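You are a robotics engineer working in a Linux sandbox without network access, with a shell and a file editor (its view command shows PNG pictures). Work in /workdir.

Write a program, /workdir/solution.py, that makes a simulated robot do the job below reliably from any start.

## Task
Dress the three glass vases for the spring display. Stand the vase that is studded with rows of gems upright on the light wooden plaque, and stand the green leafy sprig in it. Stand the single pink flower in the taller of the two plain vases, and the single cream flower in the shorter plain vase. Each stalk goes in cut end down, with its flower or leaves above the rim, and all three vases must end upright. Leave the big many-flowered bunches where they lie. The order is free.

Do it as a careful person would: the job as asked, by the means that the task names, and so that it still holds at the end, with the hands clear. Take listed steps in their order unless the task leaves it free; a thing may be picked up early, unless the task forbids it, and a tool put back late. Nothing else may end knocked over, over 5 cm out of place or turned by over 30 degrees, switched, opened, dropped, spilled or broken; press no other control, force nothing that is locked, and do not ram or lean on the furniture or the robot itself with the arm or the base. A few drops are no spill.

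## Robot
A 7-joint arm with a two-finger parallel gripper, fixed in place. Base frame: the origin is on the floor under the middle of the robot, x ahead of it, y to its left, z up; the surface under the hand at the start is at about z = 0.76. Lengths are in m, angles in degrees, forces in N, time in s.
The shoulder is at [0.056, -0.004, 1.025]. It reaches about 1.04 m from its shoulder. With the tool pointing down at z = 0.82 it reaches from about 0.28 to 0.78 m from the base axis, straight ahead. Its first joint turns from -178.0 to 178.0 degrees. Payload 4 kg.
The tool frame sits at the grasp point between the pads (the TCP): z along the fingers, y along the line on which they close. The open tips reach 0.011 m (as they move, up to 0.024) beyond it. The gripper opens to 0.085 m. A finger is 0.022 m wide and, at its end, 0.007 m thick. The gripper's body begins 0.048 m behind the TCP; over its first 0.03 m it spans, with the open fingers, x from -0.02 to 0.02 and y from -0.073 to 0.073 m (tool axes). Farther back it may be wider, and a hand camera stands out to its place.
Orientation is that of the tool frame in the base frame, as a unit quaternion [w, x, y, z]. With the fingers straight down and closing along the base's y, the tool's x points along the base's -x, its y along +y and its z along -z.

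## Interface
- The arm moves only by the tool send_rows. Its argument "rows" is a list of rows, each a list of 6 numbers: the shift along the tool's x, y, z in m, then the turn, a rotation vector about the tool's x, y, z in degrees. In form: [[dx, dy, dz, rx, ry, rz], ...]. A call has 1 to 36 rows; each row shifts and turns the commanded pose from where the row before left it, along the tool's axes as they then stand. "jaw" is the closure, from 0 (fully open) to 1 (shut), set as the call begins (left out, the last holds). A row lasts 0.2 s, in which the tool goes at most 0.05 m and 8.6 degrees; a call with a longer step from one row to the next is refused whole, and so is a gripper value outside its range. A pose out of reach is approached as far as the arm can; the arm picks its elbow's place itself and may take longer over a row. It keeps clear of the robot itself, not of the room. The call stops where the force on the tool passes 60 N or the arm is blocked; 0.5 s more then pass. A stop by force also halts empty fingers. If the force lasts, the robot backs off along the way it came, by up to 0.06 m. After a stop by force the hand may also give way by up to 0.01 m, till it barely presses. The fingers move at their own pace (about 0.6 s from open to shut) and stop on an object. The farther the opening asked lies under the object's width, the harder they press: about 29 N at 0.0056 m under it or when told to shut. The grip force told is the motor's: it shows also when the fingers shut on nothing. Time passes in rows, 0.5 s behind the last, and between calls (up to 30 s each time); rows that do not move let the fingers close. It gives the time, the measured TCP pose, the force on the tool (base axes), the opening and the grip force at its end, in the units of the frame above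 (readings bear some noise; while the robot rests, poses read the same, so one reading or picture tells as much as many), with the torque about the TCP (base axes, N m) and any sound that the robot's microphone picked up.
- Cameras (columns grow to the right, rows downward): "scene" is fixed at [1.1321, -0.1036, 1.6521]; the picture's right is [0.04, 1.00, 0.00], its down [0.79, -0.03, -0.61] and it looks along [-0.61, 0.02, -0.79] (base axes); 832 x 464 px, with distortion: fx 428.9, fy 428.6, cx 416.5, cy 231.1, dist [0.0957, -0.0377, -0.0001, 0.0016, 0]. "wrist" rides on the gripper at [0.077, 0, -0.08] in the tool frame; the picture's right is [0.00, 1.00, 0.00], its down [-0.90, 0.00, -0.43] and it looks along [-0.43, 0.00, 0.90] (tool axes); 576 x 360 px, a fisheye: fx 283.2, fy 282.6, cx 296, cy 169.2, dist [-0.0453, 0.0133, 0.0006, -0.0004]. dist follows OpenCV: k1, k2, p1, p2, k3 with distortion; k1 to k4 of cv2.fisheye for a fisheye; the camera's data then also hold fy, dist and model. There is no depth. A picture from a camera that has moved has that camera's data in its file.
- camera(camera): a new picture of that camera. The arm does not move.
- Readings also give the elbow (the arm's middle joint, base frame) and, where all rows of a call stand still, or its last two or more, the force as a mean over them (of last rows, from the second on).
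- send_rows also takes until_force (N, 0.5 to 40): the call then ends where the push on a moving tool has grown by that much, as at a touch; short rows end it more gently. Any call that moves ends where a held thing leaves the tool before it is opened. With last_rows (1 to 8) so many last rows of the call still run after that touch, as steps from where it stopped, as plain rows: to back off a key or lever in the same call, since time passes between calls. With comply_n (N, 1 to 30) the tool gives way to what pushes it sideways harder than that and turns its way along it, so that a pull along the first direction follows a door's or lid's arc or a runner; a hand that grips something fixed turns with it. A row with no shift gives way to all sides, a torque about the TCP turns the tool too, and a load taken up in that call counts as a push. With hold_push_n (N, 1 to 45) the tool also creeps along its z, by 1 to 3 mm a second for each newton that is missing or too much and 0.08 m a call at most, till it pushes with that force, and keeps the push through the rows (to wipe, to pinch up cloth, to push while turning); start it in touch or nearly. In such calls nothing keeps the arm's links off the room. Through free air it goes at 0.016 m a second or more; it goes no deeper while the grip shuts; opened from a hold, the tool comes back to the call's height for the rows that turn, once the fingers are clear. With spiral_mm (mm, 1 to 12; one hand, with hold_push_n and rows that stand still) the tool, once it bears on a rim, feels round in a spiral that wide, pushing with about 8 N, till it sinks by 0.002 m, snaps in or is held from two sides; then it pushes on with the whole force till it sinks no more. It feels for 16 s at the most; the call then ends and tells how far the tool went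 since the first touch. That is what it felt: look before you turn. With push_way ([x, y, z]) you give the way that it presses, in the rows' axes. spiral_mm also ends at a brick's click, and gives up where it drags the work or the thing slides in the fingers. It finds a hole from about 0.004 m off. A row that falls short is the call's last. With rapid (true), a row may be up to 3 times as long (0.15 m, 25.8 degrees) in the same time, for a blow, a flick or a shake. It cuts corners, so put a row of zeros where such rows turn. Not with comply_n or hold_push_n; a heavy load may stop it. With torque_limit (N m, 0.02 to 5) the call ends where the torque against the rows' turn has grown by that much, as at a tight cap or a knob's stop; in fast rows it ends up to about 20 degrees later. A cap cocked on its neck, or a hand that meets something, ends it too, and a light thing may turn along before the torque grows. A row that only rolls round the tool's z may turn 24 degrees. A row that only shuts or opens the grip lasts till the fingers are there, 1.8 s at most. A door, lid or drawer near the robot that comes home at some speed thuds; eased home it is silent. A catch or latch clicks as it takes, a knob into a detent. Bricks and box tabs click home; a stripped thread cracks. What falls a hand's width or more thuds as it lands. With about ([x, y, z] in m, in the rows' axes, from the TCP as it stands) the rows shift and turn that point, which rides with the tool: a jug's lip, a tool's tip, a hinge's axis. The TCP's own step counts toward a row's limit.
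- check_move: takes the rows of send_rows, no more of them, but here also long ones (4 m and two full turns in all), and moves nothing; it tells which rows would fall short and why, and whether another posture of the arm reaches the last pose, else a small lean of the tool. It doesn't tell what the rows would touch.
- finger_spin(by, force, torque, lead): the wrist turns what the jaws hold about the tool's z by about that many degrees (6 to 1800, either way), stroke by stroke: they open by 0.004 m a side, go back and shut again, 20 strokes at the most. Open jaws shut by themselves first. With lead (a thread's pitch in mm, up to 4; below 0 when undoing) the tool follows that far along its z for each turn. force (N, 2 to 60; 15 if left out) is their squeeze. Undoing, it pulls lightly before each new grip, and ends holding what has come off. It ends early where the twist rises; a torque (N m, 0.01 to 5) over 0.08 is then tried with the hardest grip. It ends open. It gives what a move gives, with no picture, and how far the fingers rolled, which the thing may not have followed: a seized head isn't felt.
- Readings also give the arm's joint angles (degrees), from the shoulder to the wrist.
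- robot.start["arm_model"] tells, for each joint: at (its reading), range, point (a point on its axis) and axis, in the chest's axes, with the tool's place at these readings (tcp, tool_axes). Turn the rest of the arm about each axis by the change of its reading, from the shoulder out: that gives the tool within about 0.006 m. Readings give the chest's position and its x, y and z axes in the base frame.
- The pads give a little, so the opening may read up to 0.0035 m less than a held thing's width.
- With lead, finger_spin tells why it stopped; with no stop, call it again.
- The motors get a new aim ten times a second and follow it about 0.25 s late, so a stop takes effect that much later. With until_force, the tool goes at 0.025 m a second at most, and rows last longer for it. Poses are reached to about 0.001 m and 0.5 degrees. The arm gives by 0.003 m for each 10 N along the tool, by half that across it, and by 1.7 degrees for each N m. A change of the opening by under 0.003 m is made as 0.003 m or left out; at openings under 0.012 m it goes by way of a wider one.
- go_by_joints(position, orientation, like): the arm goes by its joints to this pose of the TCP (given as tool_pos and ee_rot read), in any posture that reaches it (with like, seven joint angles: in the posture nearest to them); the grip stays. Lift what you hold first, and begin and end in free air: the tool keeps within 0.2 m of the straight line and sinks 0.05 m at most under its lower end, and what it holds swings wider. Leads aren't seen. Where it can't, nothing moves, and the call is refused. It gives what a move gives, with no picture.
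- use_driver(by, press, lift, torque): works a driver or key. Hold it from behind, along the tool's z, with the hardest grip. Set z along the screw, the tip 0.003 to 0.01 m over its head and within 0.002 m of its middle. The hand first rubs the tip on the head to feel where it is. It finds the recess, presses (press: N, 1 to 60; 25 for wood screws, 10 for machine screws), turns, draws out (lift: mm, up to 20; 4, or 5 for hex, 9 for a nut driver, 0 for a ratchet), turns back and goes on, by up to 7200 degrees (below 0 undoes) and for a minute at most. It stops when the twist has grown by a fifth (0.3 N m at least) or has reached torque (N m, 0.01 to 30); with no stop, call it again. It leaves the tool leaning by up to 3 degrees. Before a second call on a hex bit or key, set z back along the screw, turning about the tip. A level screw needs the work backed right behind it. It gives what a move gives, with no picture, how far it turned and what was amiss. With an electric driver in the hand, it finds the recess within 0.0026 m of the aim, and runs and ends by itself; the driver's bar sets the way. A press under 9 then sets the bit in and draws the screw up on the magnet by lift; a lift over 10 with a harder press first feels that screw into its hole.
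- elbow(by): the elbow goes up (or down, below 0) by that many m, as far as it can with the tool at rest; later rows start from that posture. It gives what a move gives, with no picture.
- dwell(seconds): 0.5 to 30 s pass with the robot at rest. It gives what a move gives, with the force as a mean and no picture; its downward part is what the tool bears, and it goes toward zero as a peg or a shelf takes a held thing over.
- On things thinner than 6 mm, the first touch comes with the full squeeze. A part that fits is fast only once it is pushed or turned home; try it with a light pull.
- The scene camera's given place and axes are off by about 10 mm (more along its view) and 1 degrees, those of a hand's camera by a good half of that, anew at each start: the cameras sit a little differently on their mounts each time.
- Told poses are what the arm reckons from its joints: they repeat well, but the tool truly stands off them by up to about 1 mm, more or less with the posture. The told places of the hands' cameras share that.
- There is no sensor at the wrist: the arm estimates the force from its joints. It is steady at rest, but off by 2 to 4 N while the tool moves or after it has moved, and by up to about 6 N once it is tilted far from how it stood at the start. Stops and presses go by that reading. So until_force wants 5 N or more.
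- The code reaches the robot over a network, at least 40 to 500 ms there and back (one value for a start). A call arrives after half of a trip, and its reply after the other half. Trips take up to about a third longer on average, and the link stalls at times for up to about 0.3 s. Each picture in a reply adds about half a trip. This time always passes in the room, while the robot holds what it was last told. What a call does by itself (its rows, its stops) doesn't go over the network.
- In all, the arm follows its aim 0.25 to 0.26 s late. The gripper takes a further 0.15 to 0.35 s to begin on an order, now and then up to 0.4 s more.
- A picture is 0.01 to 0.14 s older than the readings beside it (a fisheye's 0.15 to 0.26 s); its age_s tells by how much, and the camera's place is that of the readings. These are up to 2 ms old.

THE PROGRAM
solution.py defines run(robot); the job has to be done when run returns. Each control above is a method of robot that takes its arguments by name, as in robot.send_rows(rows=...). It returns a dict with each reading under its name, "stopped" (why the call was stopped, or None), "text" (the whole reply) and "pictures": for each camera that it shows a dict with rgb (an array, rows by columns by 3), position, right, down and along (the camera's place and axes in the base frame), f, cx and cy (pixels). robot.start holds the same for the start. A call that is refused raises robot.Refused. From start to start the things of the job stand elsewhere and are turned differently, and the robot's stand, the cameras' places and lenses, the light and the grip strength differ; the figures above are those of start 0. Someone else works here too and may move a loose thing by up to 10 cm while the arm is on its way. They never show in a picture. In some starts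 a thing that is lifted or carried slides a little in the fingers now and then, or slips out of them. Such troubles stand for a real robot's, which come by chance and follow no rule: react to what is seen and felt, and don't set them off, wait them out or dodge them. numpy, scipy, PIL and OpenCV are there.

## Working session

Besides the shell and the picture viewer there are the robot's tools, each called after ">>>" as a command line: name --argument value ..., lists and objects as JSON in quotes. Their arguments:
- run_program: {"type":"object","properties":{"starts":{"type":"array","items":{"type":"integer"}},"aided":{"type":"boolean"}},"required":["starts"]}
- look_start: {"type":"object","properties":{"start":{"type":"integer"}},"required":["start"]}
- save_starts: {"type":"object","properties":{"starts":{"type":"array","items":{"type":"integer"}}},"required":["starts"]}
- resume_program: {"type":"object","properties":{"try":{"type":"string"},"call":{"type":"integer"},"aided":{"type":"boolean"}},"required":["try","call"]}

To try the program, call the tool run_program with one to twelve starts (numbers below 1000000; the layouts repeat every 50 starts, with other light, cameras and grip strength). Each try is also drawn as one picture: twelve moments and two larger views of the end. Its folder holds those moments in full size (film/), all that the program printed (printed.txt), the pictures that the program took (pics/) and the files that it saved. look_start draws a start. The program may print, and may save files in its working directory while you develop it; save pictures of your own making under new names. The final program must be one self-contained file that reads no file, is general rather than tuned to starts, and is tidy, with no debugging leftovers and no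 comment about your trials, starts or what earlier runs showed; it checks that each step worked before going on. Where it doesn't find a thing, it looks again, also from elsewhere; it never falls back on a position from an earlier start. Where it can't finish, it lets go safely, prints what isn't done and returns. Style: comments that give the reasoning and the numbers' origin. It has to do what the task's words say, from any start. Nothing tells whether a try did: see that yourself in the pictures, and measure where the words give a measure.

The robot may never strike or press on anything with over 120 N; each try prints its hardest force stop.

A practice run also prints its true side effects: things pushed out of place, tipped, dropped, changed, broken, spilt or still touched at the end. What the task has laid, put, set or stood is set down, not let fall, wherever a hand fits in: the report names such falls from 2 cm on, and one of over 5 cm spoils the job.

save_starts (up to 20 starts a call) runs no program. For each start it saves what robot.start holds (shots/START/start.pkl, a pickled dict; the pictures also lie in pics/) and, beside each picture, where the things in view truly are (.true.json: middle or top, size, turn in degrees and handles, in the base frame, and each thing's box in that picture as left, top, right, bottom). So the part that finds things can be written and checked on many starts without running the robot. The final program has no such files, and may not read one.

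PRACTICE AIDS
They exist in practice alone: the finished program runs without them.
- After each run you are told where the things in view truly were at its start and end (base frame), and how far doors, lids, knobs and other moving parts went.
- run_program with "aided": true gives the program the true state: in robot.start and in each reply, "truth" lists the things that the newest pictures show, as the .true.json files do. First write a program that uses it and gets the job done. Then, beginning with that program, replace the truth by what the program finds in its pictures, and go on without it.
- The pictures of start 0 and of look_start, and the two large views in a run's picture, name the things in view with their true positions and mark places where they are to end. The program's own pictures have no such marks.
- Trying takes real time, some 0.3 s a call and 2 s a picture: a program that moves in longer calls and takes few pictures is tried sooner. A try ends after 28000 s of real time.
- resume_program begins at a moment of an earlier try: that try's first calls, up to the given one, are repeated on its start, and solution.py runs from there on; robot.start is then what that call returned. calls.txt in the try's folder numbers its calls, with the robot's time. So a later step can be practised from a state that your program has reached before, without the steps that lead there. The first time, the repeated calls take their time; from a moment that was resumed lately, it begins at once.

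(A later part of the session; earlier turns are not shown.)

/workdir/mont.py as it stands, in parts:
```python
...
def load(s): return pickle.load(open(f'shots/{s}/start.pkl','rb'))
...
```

View /workdir/v/a.png

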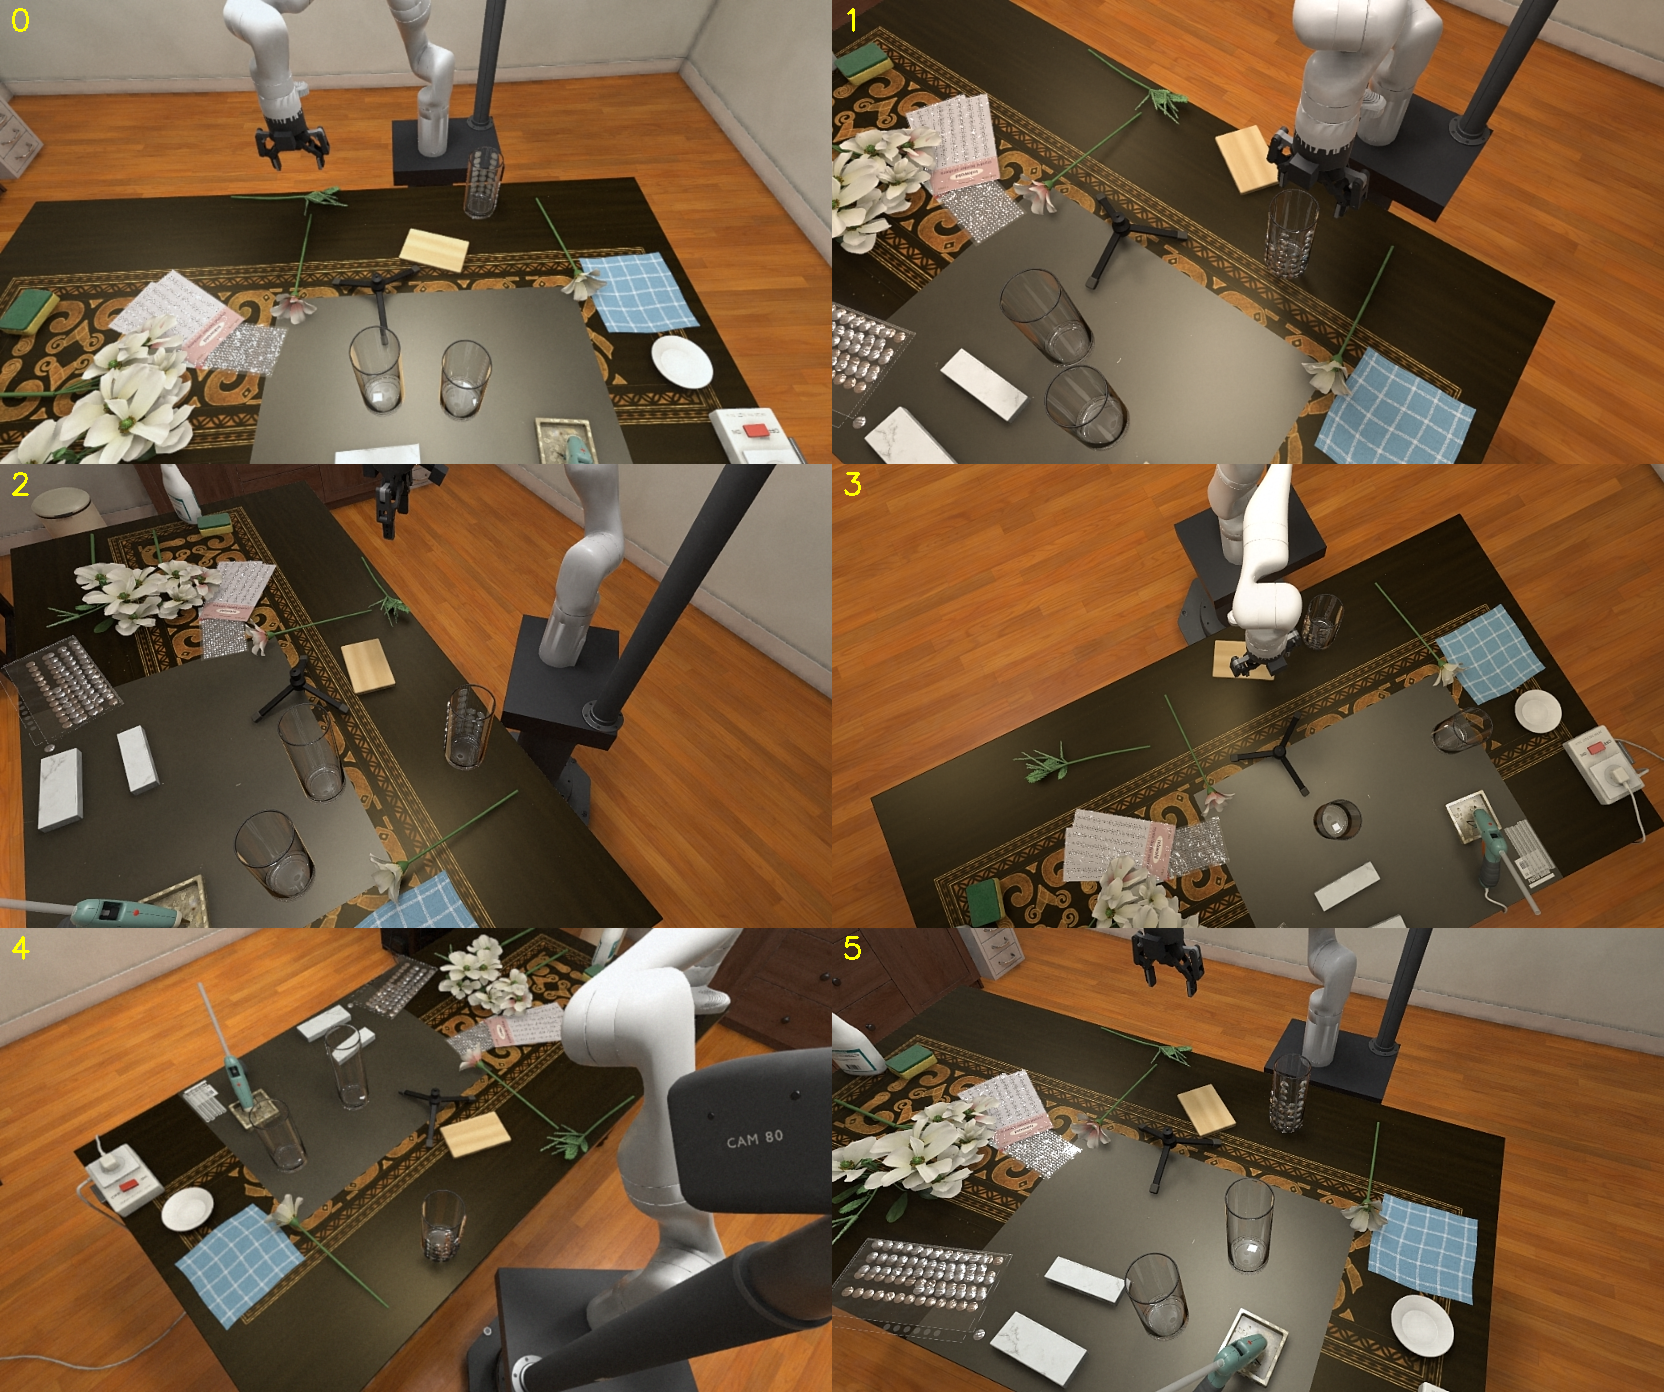

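View /workdir/v/b.png

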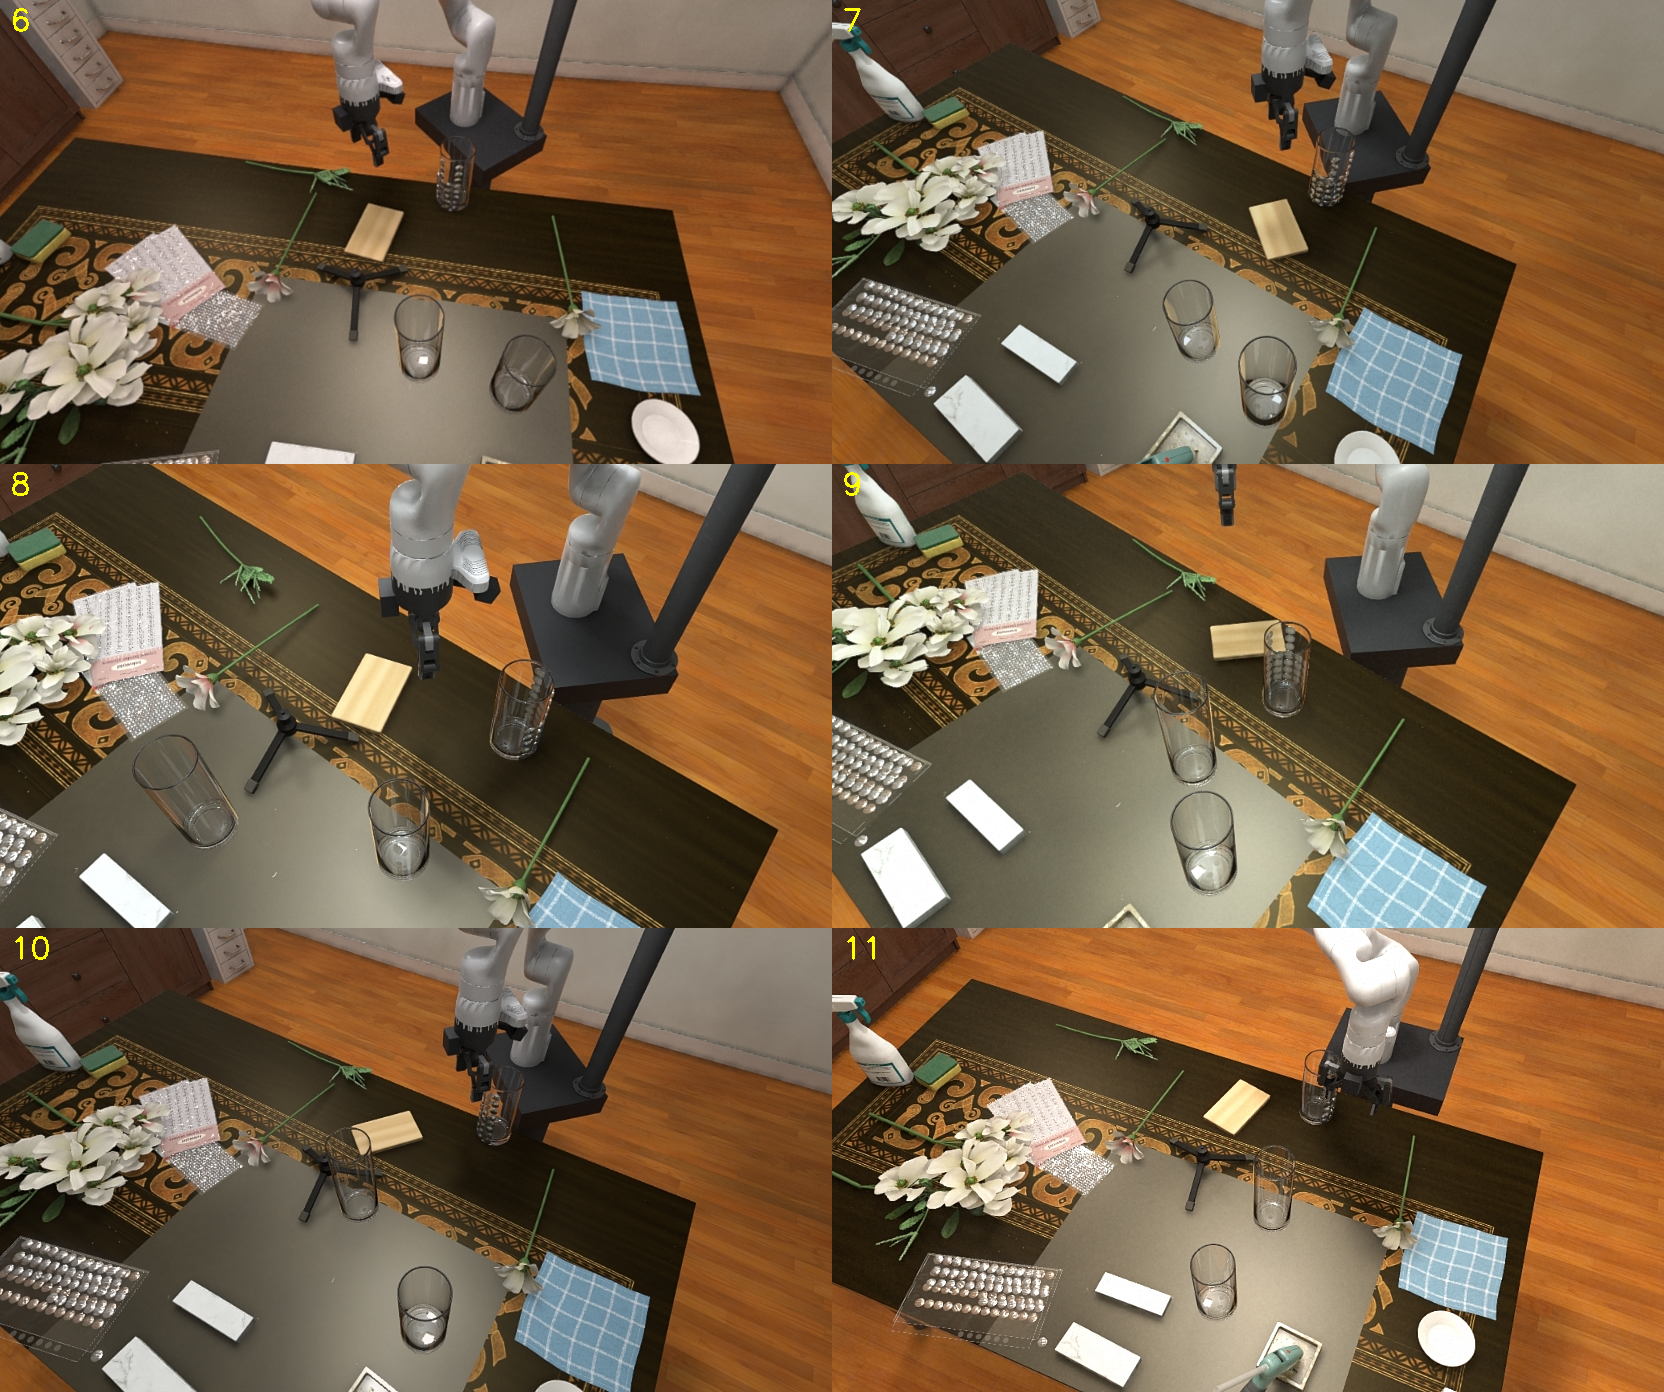

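View /workdir/v/c.png

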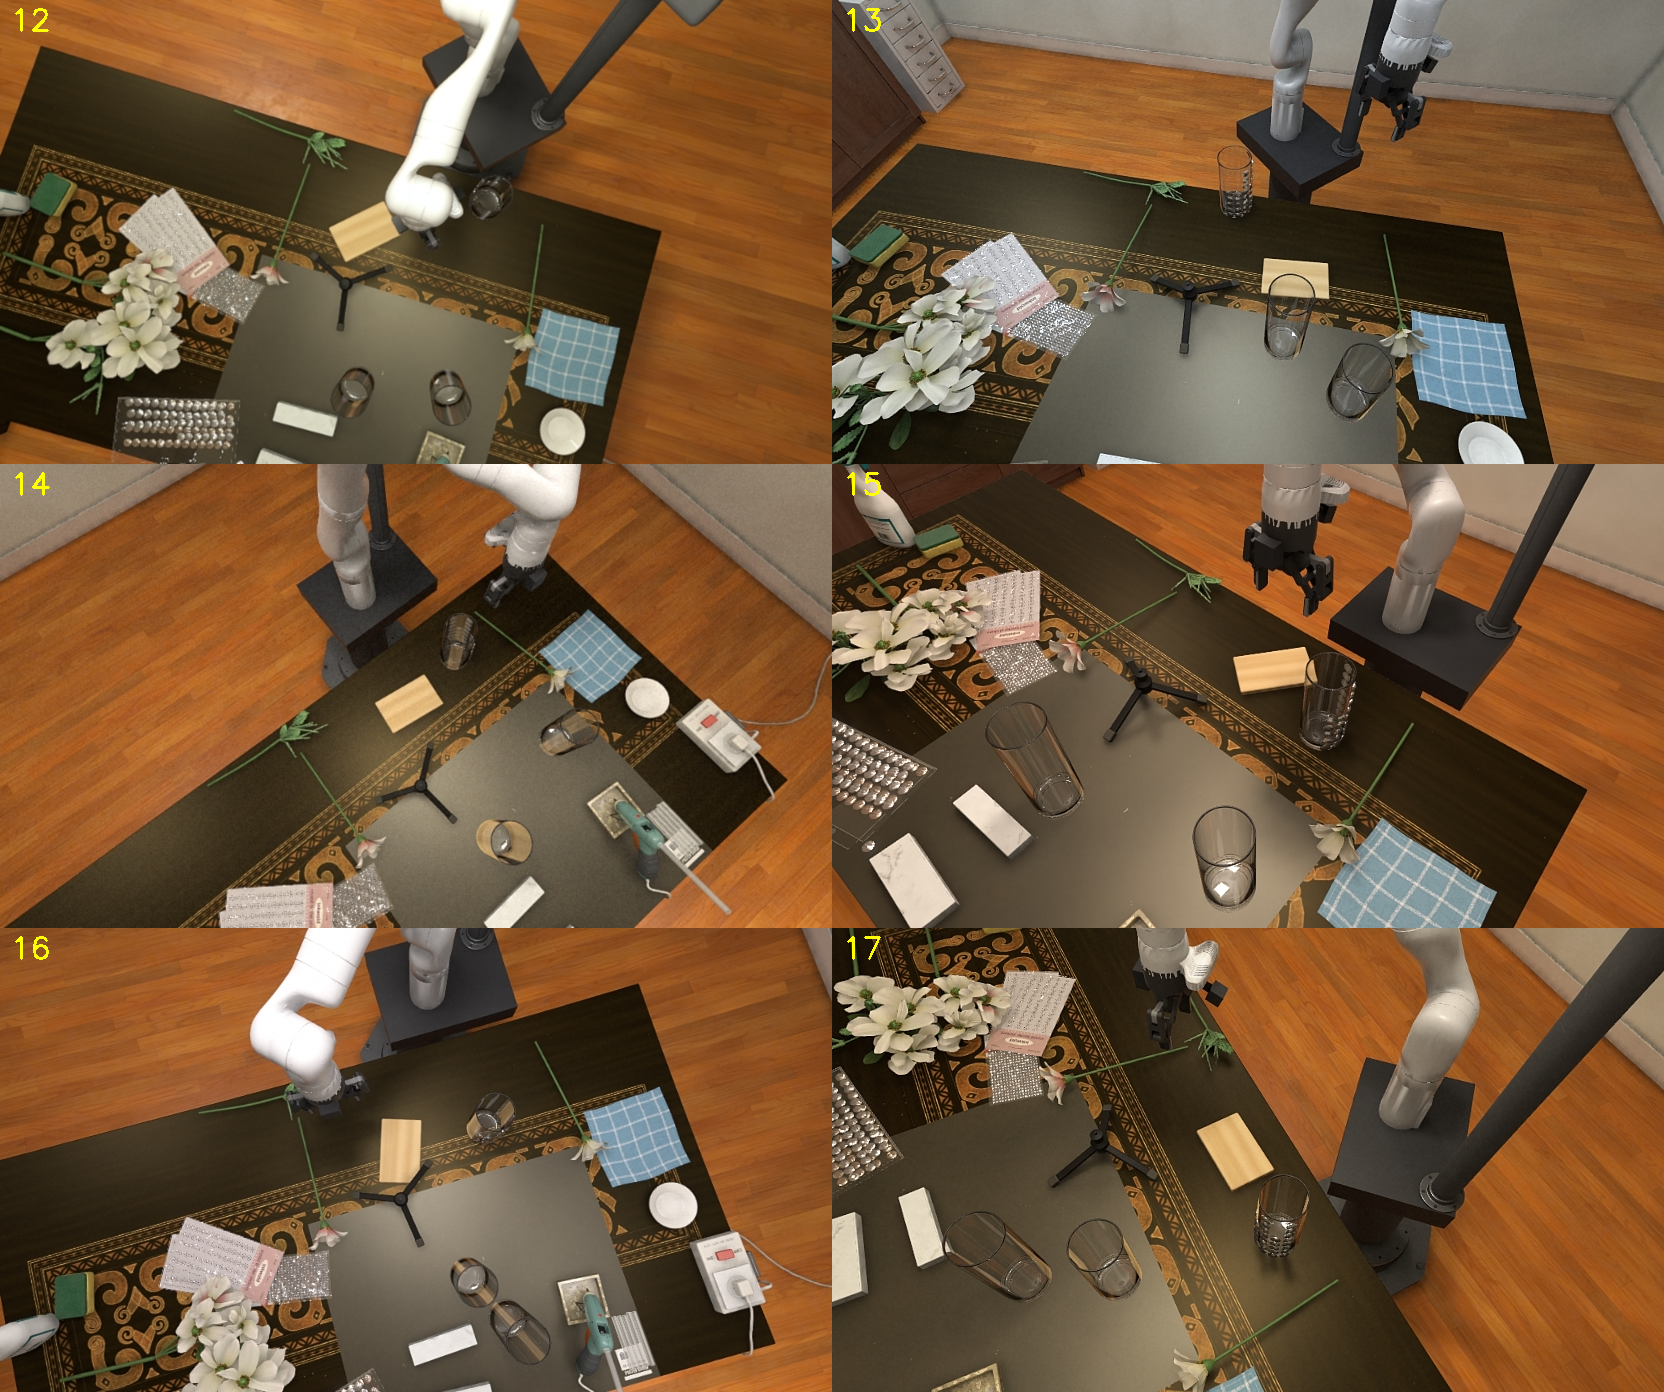

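```bash
cd /workdir; cat > tab.py <<'E'
import json,sys,glob,pickle,collections,numpy as np
rows=collections.defaultdict(list)
ss=sorted(int(p.split('/')[1]) for p in glob.glob('shots/*'))
for s in ss:
    seen=set()
    for cam in ('scene','wrist'):
        for t in json.load(open(f'shots/{s}/pics/000_{cam}.true.json'))['things']:
            p=t.get('centre',t.get('top'))
            k=(t['name'],tuple(p))
            if k in seen: continue
            seen.add(k)
            rows[t['name']].append((s,p,t.get('size'),t.get('yaw'),t.get('tilt'),t.get('foot_top_z')))
for n,r in rows.items():
    print(n,len(r))
    if n in sys.argv[1:]:
        for a in r: print('  ',*a)
E
python3 tab.py "jewelled vase" "wooden plaque" "magnolia stem" "tall vase" "green sprig" "short vase"; python3 -c "
import pickle
for s in range(20):
    d=pickle.load(open(f'shots/{s}/start.pkl','rb')); p=d['pictures']['scene']; w=d['pictures']['wrist']
    print(s,d['tool_pos'],d['ee_rot'],d['chest position'],d['arm_model']['point'][1],p['position'],p['f'],w['f'],w['rgb'].shape)"
```

```text
jewelled vase 20
   0 [0.344, 0.109, 0.852] [0.088, 0.088, 0.185] 21.0 0 [0.76, 0.945]
   1 [0.47, 0.02, 0.852] [0.088, 0.088, 0.185] -105.0 0 [0.76, 0.945]
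   2 [0.228, 0.364, 0.852] [0.088, 0.088, 0.185] -173.0 0 [0.76, 0.945]
   3 [0.382, 0.07, 0.852] [0.088, 0.088, 0.185] 150.0 0 [0.76, 0.945]
   4 [0.206, 0.346, 0.852] [0.088, 0.088, 0.185] 81.0 0 [0.76, 0.945]
   5 [0.357, 0.005, 0.852] [0.088, 0.088, 0.185] -121.0 0 [0.76, 0.945]
   6 [0.314, 0.26, 0.852] [0.088, 0.088, 0.185] -119.0 0 [0.76, 0.945]
   7 [0.224, 0.257, 0.852] [0.088, 0.088, 0.185] -43.0 0 [0.76, 0.945]
   8 [0.26, 0.332, 0.852] [0.088, 0.088, 0.185] 45.0 0 [0.76, 0.945]
   9 [0.334, 0.352, 0.852] [0.088, 0.088, 0.185] 137.0 0 [0.76, 0.945]
   10 [0.273, 0.276, 0.852] [0.088, 0.088, 0.185] -131.0 0 [0.76, 0.945]
   11 [0.34, -0.075, 0.852] [0.088, 0.088, 0.185] -9.0 0 [0.76, 0.945]
   12 [0.211, 0.301, 0.852] [0.088, 0.088, 0.185] 159.0 0 [0.76, 0.945]
   13 [0.374, 0.196, 0.852] [0.088, 0.088, 0.185] -20.0 0 [0.76, 0.945]
   14 [0.389, 0.091, 0.852] [0.088, 0.088, 0.185] -14.0 0 [0.76, 0.945]
   15 [0.452, 0.052, 0.852] [0.088, 0.088, 0.185] -12.0 0 [0.76, 0.945]
   16 [0.45, 0.033, 0.852] [0.088, 0.088, 0.185] -108.0 0 [0.76, 0.945]
   17 [0.237, 0.377, 0.852] [0.088, 0.088, 0.185] -53.0 0 [0.76, 0.945]
   18 [0.311, 0.294, 0.852] [0.088, 0.088, 0.185] -85.0 0 [0.76, 0.945]
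   19 [0.396, 0.388, 0.852] [0.088, 0.088, 0.185] -171.0 0 [0.76, 0.945]
wooden plaque 20
   0 [0.49, -0.026, 0.767] [0.16, 0.1, 0.014] 70.0 0 [0.76, 0.774]
   1 [0.312, -0.18, 0.767] [0.16, 0.1, 0.014] 56.0 0 [0.76, 0.774]
   2 [0.507, 0.19, 0.767] [0.16, 0.1, 0.014] -56.0 0 [0.76, 0.774]
   3 [0.355, -0.132, 0.767] [0.16, 0.1, 0.014] -120.0 0 [0.76, 0.774]
   4 [0.508, 0.247, 0.767] [0.16, 0.1, 0.014] 111.0 0 [0.76, 0.774]
   5 [0.404, -0.2, 0.767] [0.16, 0.1, 0.014] 48.0 0 [0.76, 0.774]
   6 [0.542, 0.234, 0.767] [0.16, 0.1, 0.014] 37.0 0 [0.76, 0.774]
   7 [0.372, 0.338, 0.767] [0.16, 0.1, 0.014] -87.0 0 [0.76, 0.774]
   8 [0.505, 0.2, 0.767] [0.16, 0.1, 0.014] -118.0 0 [0.76, 0.774]
   9 [0.394, 0.179, 0.767] [0.16, 0.1, 0.014] -177.0 0 [0.76, 0.774]
   10 [0.535, 0.211, 0.767] [0.16, 0.1, 0.014] 6.0 0 [0.76, 0.774]
   11 [0.408, -0.269, 0.767] [0.16, 0.1, 0.014] 166.0 0 [0.76, 0.774]
   12 [0.521, 0.219, 0.767] [0.16, 0.1, 0.014] 178.0 0 [0.76, 0.774]
   13 [0.383, 0.472, 0.767] [0.16, 0.1, 0.014] -39.0 0 [0.76, 0.774]
   14 [0.42, -0.099, 0.767] [0.16, 0.1, 0.014] 83.0 0 [0.76, 0.774]
   15 [0.39, -0.117, 0.767] [0.16, 0.1, 0.014] -39.0 0 [0.76, 0.774]
   16 [0.447, -0.184, 0.767] [0.16, 0.1, 0.014] -18.0 0 [0.76, 0.774]
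   17 [0.373, 0.224, 0.767] [0.16, 0.1, 0.014] 137.0 0 [0.76, 0.774]
   18 [0.441, 0.17, 0.767] [0.16, 0.1, 0.014] -62.0 0 [0.76, 0.774]
   19 [0.571, 0.193, 0.767] [0.16, 0.1, 0.014] 7.0 0 [0.76, 0.774]
magnolia stem 40
   0 [0.483, 0.293, 0.781] [0.099, 0.095, 0.33] 88.0 83 [0.692, 0.87]
   0 [0.505, -0.353, 0.787] [0.096, 0.096, 0.331] -163.0 83 [0.717, 0.858]
   1 [0.483, 0.193, 0.781] [0.099, 0.095, 0.33] 88.0 83 [0.692, 0.87]
   1 [0.505, -0.453, 0.787] [0.096, 0.096, 0.331] -163.0 83 [0.717, 0.858]
   2 [0.205, 0.548, 0.781] [0.099, 0.095, 0.33] 134.0 83 [0.692, 0.87]
   2 [0.677, 0.108, 0.787] [0.096, 0.096, 0.331] -118.0 83 [0.717, 0.858]
   3 [0.483, 0.293, 0.781] [0.099, 0.095, 0.33] 88.0 83 [0.692, 0.87]
   3 [0.505, -0.353, 0.787] [0.096, 0.096, 0.331] -163.0 83 [0.717, 0.858]
   4 [0.17, 0.584, 0.781] [0.099, 0.095, 0.33] 133.0 83 [0.692, 0.87]
   4 [0.642, 0.143, 0.787] [0.096, 0.096, 0.331] -118.0 83 [0.717, 0.858]
   5 [0.433, 0.243, 0.781] [0.099, 0.095, 0.33] 88.0 83 [0.692, 0.87]
   5 [0.455, -0.403, 0.787] [0.096, 0.096, 0.331] -163.0 83 [0.717, 0.858]
   6 [0.24, 0.584, 0.781] [0.099, 0.095, 0.33] 134.0 83 [0.692, 0.87]
   6 [0.713, 0.143, 0.787] [0.096, 0.096, 0.331] -118.0 83 [0.717, 0.858]
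   7 [0.24, 0.513, 0.781] [0.099, 0.095, 0.33] 133.0 83 [0.692, 0.87]
   7 [0.713, 0.072, 0.787] [0.096, 0.096, 0.331] -118.0 83 [0.717, 0.858]
   8 [0.24, 0.513, 0.781] [0.099, 0.095, 0.33] 133.0 83 [0.692, 0.87]
   8 [0.713, 0.073, 0.787] [0.096, 0.096, 0.331] -118.0 83 [0.717, 0.858]
   9 [0.205, 0.548, 0.781] [0.099, 0.095, 0.33] 134.0 83 [0.692, 0.87]
   9 [0.677, 0.108, 0.787] [0.096, 0.096, 0.331] -118.0 83 [0.717, 0.858]
   10 [0.276, 0.548, 0.781] [0.099, 0.095, 0.33] 133.0 83 [0.692, 0.87]
   10 [0.748, 0.108, 0.787] [0.096, 0.096, 0.331] -118.0 83 [0.717, 0.858]
   11 [0.483, 0.193, 0.781] [0.099, 0.095, 0.33] 88.0 83 [0.692, 0.87]
   11 [0.505, -0.453, 0.787] [0.096, 0.096, 0.331] -163.0 83 [0.717, 0.858]
   12 [0.205, 0.548, 0.781] [0.099, 0.095, 0.33] 133.0 83 [0.692, 0.87]
   12 [0.677, 0.108, 0.787] [0.096, 0.096, 0.331] -118.0 83 [0.717, 0.858]
   13 [0.205, 0.619, 0.781] [0.099, 0.095, 0.33] 133.0 83 [0.692, 0.87]
   13 [0.678, 0.178, 0.787] [0.096, 0.096, 0.331] -118.0 83 [0.717, 0.858]
   14 [0.483, 0.243, 0.781] [0.099, 0.095, 0.33] 88.0 83 [0.692, 0.87]
   14 [0.505, -0.403, 0.787] [0.096, 0.096, 0.331] -163.0 83 [0.717, 0.858]
   15 [0.483, 0.193, 0.781] [0.099, 0.095, 0.33] 88.0 83 [0.692, 0.87]
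   15 [0.505, -0.453, 0.787] [0.096, 0.096, 0.331] -163.0 83 [0.717, 0.858]
   16 [0.433, 0.243, 0.781] [0.099, 0.095, 0.33] 88.0 83 [0.692, 0.87]
   16 [0.455, -0.403, 0.787] [0.096, 0.096, 0.331] -163.0 83 [0.717, 0.858]
   17 [0.205, 0.548, 0.781] [0.099, 0.095, 0.33] 133.0 83 [0.692, 0.87]
   17 [0.678, 0.108, 0.787] [0.096, 0.096, 0.331] -118.0 83 [0.717, 0.858]
   18 [0.24, 0.513, 0.781] [0.099, 0.095, 0.33] 133.0 83 [0.692, 0.87]
   18 [0.713, 0.072, 0.787] [0.096, 0.096, 0.331] -118.0 83 [0.717, 0.858]
   19 [0.24, 0.513, 0.781] [0.099, 0.095, 0.33] 133.0 83 [0.692, 0.87]
   19 [0.713, 0.073, 0.787] [0.096, 0.096, 0.331] -118.0 83 [0.717, 0.858]
tall vase 22
   0 [0.842, -0.155, 0.777] [0.058, 0.058] 62.0 None None
   2 [0.481, 0.516, 0.777] [0.058, 0.058] 86.0 None None
   3 [0.815, -0.128, 0.777] [0.058, 0.058] -29.0 None None
   3 [0.815, -0.128, 0.873] [0.084, 0.084, 0.225] -29.0 0 [0.761, 0.986]
   4 [0.634, 0.575, 0.777] [0.058, 0.058] -149.0 None None
   5 [0.744, 0.056, 0.777] [0.058, 0.058] -128.0 None None
   6 [0.642, 0.567, 0.777] [0.058, 0.058] -10.0 None None
   6 [0.642, 0.567, 0.873] [0.084, 0.084, 0.225] -10.0 0 [0.761, 0.986]
   7 [0.497, 0.716, 0.777] [0.058, 0.058] -32.0 None None
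   8 [0.788, 0.43, 0.777] [0.058, 0.058] 111.0 None None
   8 [0.788, 0.43, 0.873] [0.084, 0.084, 0.225] 111.0 0 [0.761, 0.986]
   9 [0.516, 0.497, 0.777] [0.058, 0.058] 16.0 None None
   9 [0.516, 0.497, 0.873] [0.084, 0.084, 0.225] 16.0 0 [0.761, 0.986]
   10 [0.639, 0.409, 0.873] [0.084, 0.084, 0.225] -54.0 0 [0.761, 0.986]
   11 [0.675, -0.068, 0.873] [0.084, 0.084, 0.225] -51.0 0 [0.761, 0.986]
   12 [0.523, 0.663, 0.777] [0.058, 0.058] -75.0 None None
   12 [0.523, 0.663, 0.873] [0.084, 0.084, 0.225] -75.0 0 [0.761, 0.986]
   14 [0.821, -0.15, 0.777] [0.058, 0.058] 31.0 None None
   15 [0.864, -0.221, 0.777] [0.058, 0.058] -151.0 None None
   17 [0.643, 0.595, 0.777] [0.058, 0.058] 159.0 None None
   18 [0.531, 0.582, 0.777] [0.058, 0.058] -148.0 None None
   18 [0.531, 0.582, 0.873] [0.084, 0.084, 0.225] -148.0 0 [0.761, 0.986]
green sprig 20
   0 [0.3, -0.42, 0.781] [0.338, 0.099, 0.045] -90.0 0 [0.759, 0.804]
   1 [0.3, -0.52, 0.781] [0.338, 0.099, 0.045] -90.0 0 [0.759, 0.804]
   2 [0.58, -0.085, 0.781] [0.338, 0.099, 0.045] -45.0 0 [0.759, 0.804]
   3 [0.386, -0.603, 0.781] [0.338, 0.099, 0.045] 80.0 0 [0.759, 0.804]
   4 [0.544, -0.05, 0.781] [0.338, 0.099, 0.045] -45.0 0 [0.759, 0.804]
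   5 [0.25, -0.47, 0.781] [0.338, 0.099, 0.045] -90.0 0 [0.759, 0.804]
   6 [0.615, -0.049, 0.781] [0.338, 0.099, 0.045] -45.0 0 [0.759, 0.804]
   7 [0.615, -0.12, 0.781] [0.338, 0.099, 0.045] -45.0 0 [0.759, 0.804]
   8 [0.798, -0.2, 0.781] [0.338, 0.099, 0.045] -55.0 0 [0.759, 0.804]
   9 [0.58, -0.085, 0.781] [0.338, 0.099, 0.045] -45.0 0 [0.759, 0.804]
   10 [0.651, -0.085, 0.781] [0.338, 0.099, 0.045] -45.0 0 [0.759, 0.804]
   11 [0.338, -0.699, 0.781] [0.338, 0.099, 0.045] -83.0 0 [0.759, 0.804]
   12 [0.58, -0.085, 0.781] [0.338, 0.099, 0.045] -45.0 0 [0.759, 0.804]
   13 [0.58, -0.014, 0.781] [0.338, 0.099, 0.045] -45.0 0 [0.759, 0.804]
   14 [0.3, -0.47, 0.781] [0.338, 0.099, 0.045] -90.0 0 [0.759, 0.804]
   15 [0.3, -0.52, 0.781] [0.338, 0.099, 0.045] -90.0 0 [0.759, 0.804]
   16 [0.25, -0.47, 0.781] [0.338, 0.099, 0.045] -90.0 0 [0.759, 0.804]
   17 [0.58, -0.085, 0.781] [0.338, 0.099, 0.045] -45.0 0 [0.759, 0.804]
   18 [0.615, -0.12, 0.781] [0.338, 0.099, 0.045] -45.0 0 [0.759, 0.804]
   19 [0.615, -0.12, 0.781] [0.338, 0.099, 0.045] -45.0 0 [0.759, 0.804]
gem vase 11
tripod leg 45
table tripod 16
rhinestone pack 1
border sticker pack 1
short vase 14
   1 [0.898, -0.062, 0.777] [0.058, 0.058] 78.0 None None
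   3 [0.766, 0.229, 0.777] [0.058, 0.058] 153.0 None None
   4 [0.433, 0.719, 0.777] [0.058, 0.058] 80.0 None None
   5 [0.918, -0.039, 0.777] [0.058, 0.058] -173.0 None None
   6 [0.529, 0.717, 0.777] [0.058, 0.058] -10.0 None None
   7 [0.598, 0.576, 0.777] [0.058, 0.058] 57.0 None None
   9 [0.49, 0.689, 0.777] [0.058, 0.058] -22.0 None None
   10 [0.572, 0.698, 0.777] [0.058, 0.058] -91.0 None None
   12 [0.715, 0.552, 0.777] [0.058, 0.058] -76.0 None None
   13 [0.467, 0.747, 0.777] [0.058, 0.058] -96.0 None None
   16 [0.781, -0.113, 0.777] [0.058, 0.058] 174.0 None None
   17 [0.489, 0.543, 0.777] [0.058, 0.058] -79.0 None None
   18 [0.742, 0.478, 0.777] [0.058, 0.058] 33.0 None None
   19 [0.612, 0.467, 0.777] [0.058, 0.058] -68.0 None None
polishing cloth 4
medium vase 5
0 [0.4018, -0.3274, 0.9977] [0.0, -0.002, 1.0, 0.0] [0.0, 0.0, 1.0248] [0.0564, -0.004, 0.0] [ 1.1321 -0.1036  1.6521] 428.9 283.2 (360, 576, 3)
1 [0.4975, 0.0566, 1.0601] [0.0, 0.0, 1.0, 0.0] [0.0, -0.0, 1.0249] [0.0573, -0.0046, 0.0] [0.9344 0.2296 1.7431] 558.6 283.2 (360, 576, 3)
2 [0.4499, 0.0963, 1.1073] [0.0, -0.001, 1.0, 0.0] [0.0, -0.0001, 1.0247] [0.0573, -0.0046, 0.0] [0.1845 0.8701 1.6   ] 448.0 283.2 (360, 576, 3)
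3 [0.4641, -0.128, 1.1012] [0.001, 0.0, 1.0, 0.0] [0.0, 0.0, 1.0248] [0.0604, -0.0054, 0.0] [ 0.7601 -0.2926  2.303 ] 609.6 283.2 (360, 576, 3)
4 [0.4723, -0.0174, 1.0921] [0.001, 0.0, 1.0, 0.001] [0.0001, -0.0002, 1.0247] [0.0641, -0.0035, 0.0] [-0.1445  0.3938  1.6789] 421.6 283.2 (360, 576, 3)
5 [0.374, -0.2723, 1.0852] [0.0, 0.0, 1.0, 0.0] [-0.0, 0.0, 1.0249] [0.057, -0.0045, 0.0] [1.1275 0.2051 1.6414] 459.7 283.2 (360, 576, 3)
6 [0.51, 0.1897, 0.9985] [-0.001, -0.001, 1.0, 0.0] [-0.0, -0.0, 1.0249] [0.0602, -0.0054, 0.0] [0.8118 0.8147 1.6403] 422.3 283.2 (360, 576, 3)
7 [0.3652, 0.2797, 1.0254] [0.001, 0.001, 1.0, 0.002] [0.0, -0.0001, 1.0248] [0.0632, -0.0043, 0.0] [0.5757 0.9104 1.6043] 420.6 283.2 (360, 576, 3)
8 [0.4265, 0.336, 1.0593] [0.0, -0.001, 1.0, -0.001] [0.0, 0.0, 1.0248] [0.0636, -0.004, 0.0] [0.5031 0.8664 1.7092] 609.6 283.2 (360, 576, 3)
9 [0.4267, 0.1715, 1.0941] [0.0, 0.0, 1.0, 0.0] [0.0, 0.0001, 1.0249] [0.0603, -0.0054, 0.0] [0.4475 0.9902 1.5834] 512.5 283.2 (360, 576, 3)
10 [0.3823, 0.3331, 1.0138] [0.0, 0.0, 1.0, 0.0] [0.0001, -0.0001, 1.0249] [0.0635, -0.0041, 0.0] [0.6488 0.9278 1.57  ] 430.4 283.2 (360, 576, 3)
11 [0.4823, 0.0288, 1.0024] [0.0, 0.0, 1.0, 0.0] [0.0001, 0.0, 1.0248] [0.0564, -0.004, 0.0] [1.3344 0.1681 1.9831] 609.6 283.2 (360, 576, 3)
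12 [0.398, 0.2809, 1.0285] [0.0, -0.001, 1.0, 0.0] [0.0001, 0.0, 1.0247] [0.0627, -0.0046, 0.0] [0.4566 0.3942 2.2319] 558.1 283.2 (360, 576, 3)
13 [0.165, 0.4149, 1.0996] [0.0, 0.0, 1.0, 0.0] [-0.0001, -0.0, 1.0249] [0.0652, -0.0013, 0.0] [0.7684 0.8322 1.6428] 421.0 283.2 (360, 576, 3)
14 [0.4156, 0.1977, 1.0396] [0.001, 0.0, 1.0, 0.0] [-0.0, 0.0, 1.025] [0.0601, -0.0054, 0.0] [ 0.6534 -0.2644  1.8775] 424.8 283.2 (360, 576, 3)
15 [0.4796, -0.0349, 1.0793] [0.002, 0.0, 1.0, -0.001] [-0.0001, 0.0001, 1.0248] [0.0559, -0.0035, 0.0] [0.9884 0.3462 1.6226] 535.4 283.2 (360, 576, 3)
16 [0.3498, -0.2863, 1.0198] [0.0, 0.001, 1.0, 0.0] [0.0, -0.0001, 1.0249] [0.0563, -0.0039, 0.0] [ 0.6104 -0.1999  1.9353] 470.5 283.2 (360, 576, 3)
17 [0.5097, 0.1431, 1.0092] [0.0, 0.0, 1.0, 0.0] [0.0, -0.0, 1.0247] [0.0589, -0.0053, 0.0] [0.2013 0.7428 1.7206] 523.0 283.2 (360, 576, 3)
18 [0.3702, 0.2729, 1.0132] [0.0, 0.0, 1.0, 0.0] [0.0, -0.0001, 1.0248] [0.063, -0.0045, 0.0] [0.507  0.3955 1.8792] 504.5 283.2 (360, 576, 3)
19 [0.0898, 0.4507, 1.0614] [0.001, -0.001, 1.0, 0.001] [-0.0, -0.0002, 1.0248] [0.0653, -0.0006, 0.0] [0.4921 0.3726 2.2509] 609.6 283.2 (360, 576, 3)
```

>>> save_starts --starts '[20,21,22,23,24,25,26,27,28,29,30,31,32,33,34,35,36,37,38,39]'

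```text
shots/20: start.pkl, pics/000_scene.true.json, pics/000_wrist.true.json
shots/21: start.pkl, pics/000_scene.true.json, pics/000_wrist.true.json
shots/22: start.pkl, pics/000_scene.true.json, pics/000_wrist.true.json
shots/23: start.pkl, pics/000_scene.true.json, pics/000_wrist.true.json
shots/24: start.pkl, pics/000_scene.true.json, pics/000_wrist.true.json
shots/25: start.pkl, pics/000_scene.true.json, pics/000_wrist.true.json
shots/26: start.pkl, pics/000_scene.true.json, pics/000_wrist.true.json
shots/27: start.pkl, pics/000_scene.true.json, pics/000_wrist.true.json
shots/28: start.pkl, pics/000_scene.true.json, pics/000_wrist.true.json
shots/29: start.pkl, pics/000_scene.true.json, pics/000_wrist.true.json
shots/30: start.pkl, pics/000_scene.true.json, pics/000_wrist.true.json
shots/31: start.pkl, pics/000_scene.true.json, pics/000_wrist.true.json
shots/32: start.pkl, pics/000_scene.true.json, pics/000_wrist.true.json
shots/33: start.pkl, pics/000_scene.true.json, pics/000_wrist.true.json
shots/34: start.pkl, pics/000_scene.true.json, pics/000_wrist.true.json
shots/35: start.pkl, pics/000_scene.true.json, pics/000_wrist.true.json
shots/36: start.pkl, pics/000_scene.true.json, pics/000_wrist.true.json
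shots/37: start.pkl, pics/000_scene.true.json, pics/000_wrist.true.json
shots/38: start.pkl, pics/000_scene.true.json, pics/000_wrist.true.json
shots/39: start.pkl, pics/000_scene.true.json, pics/000_wrist.true.json
```

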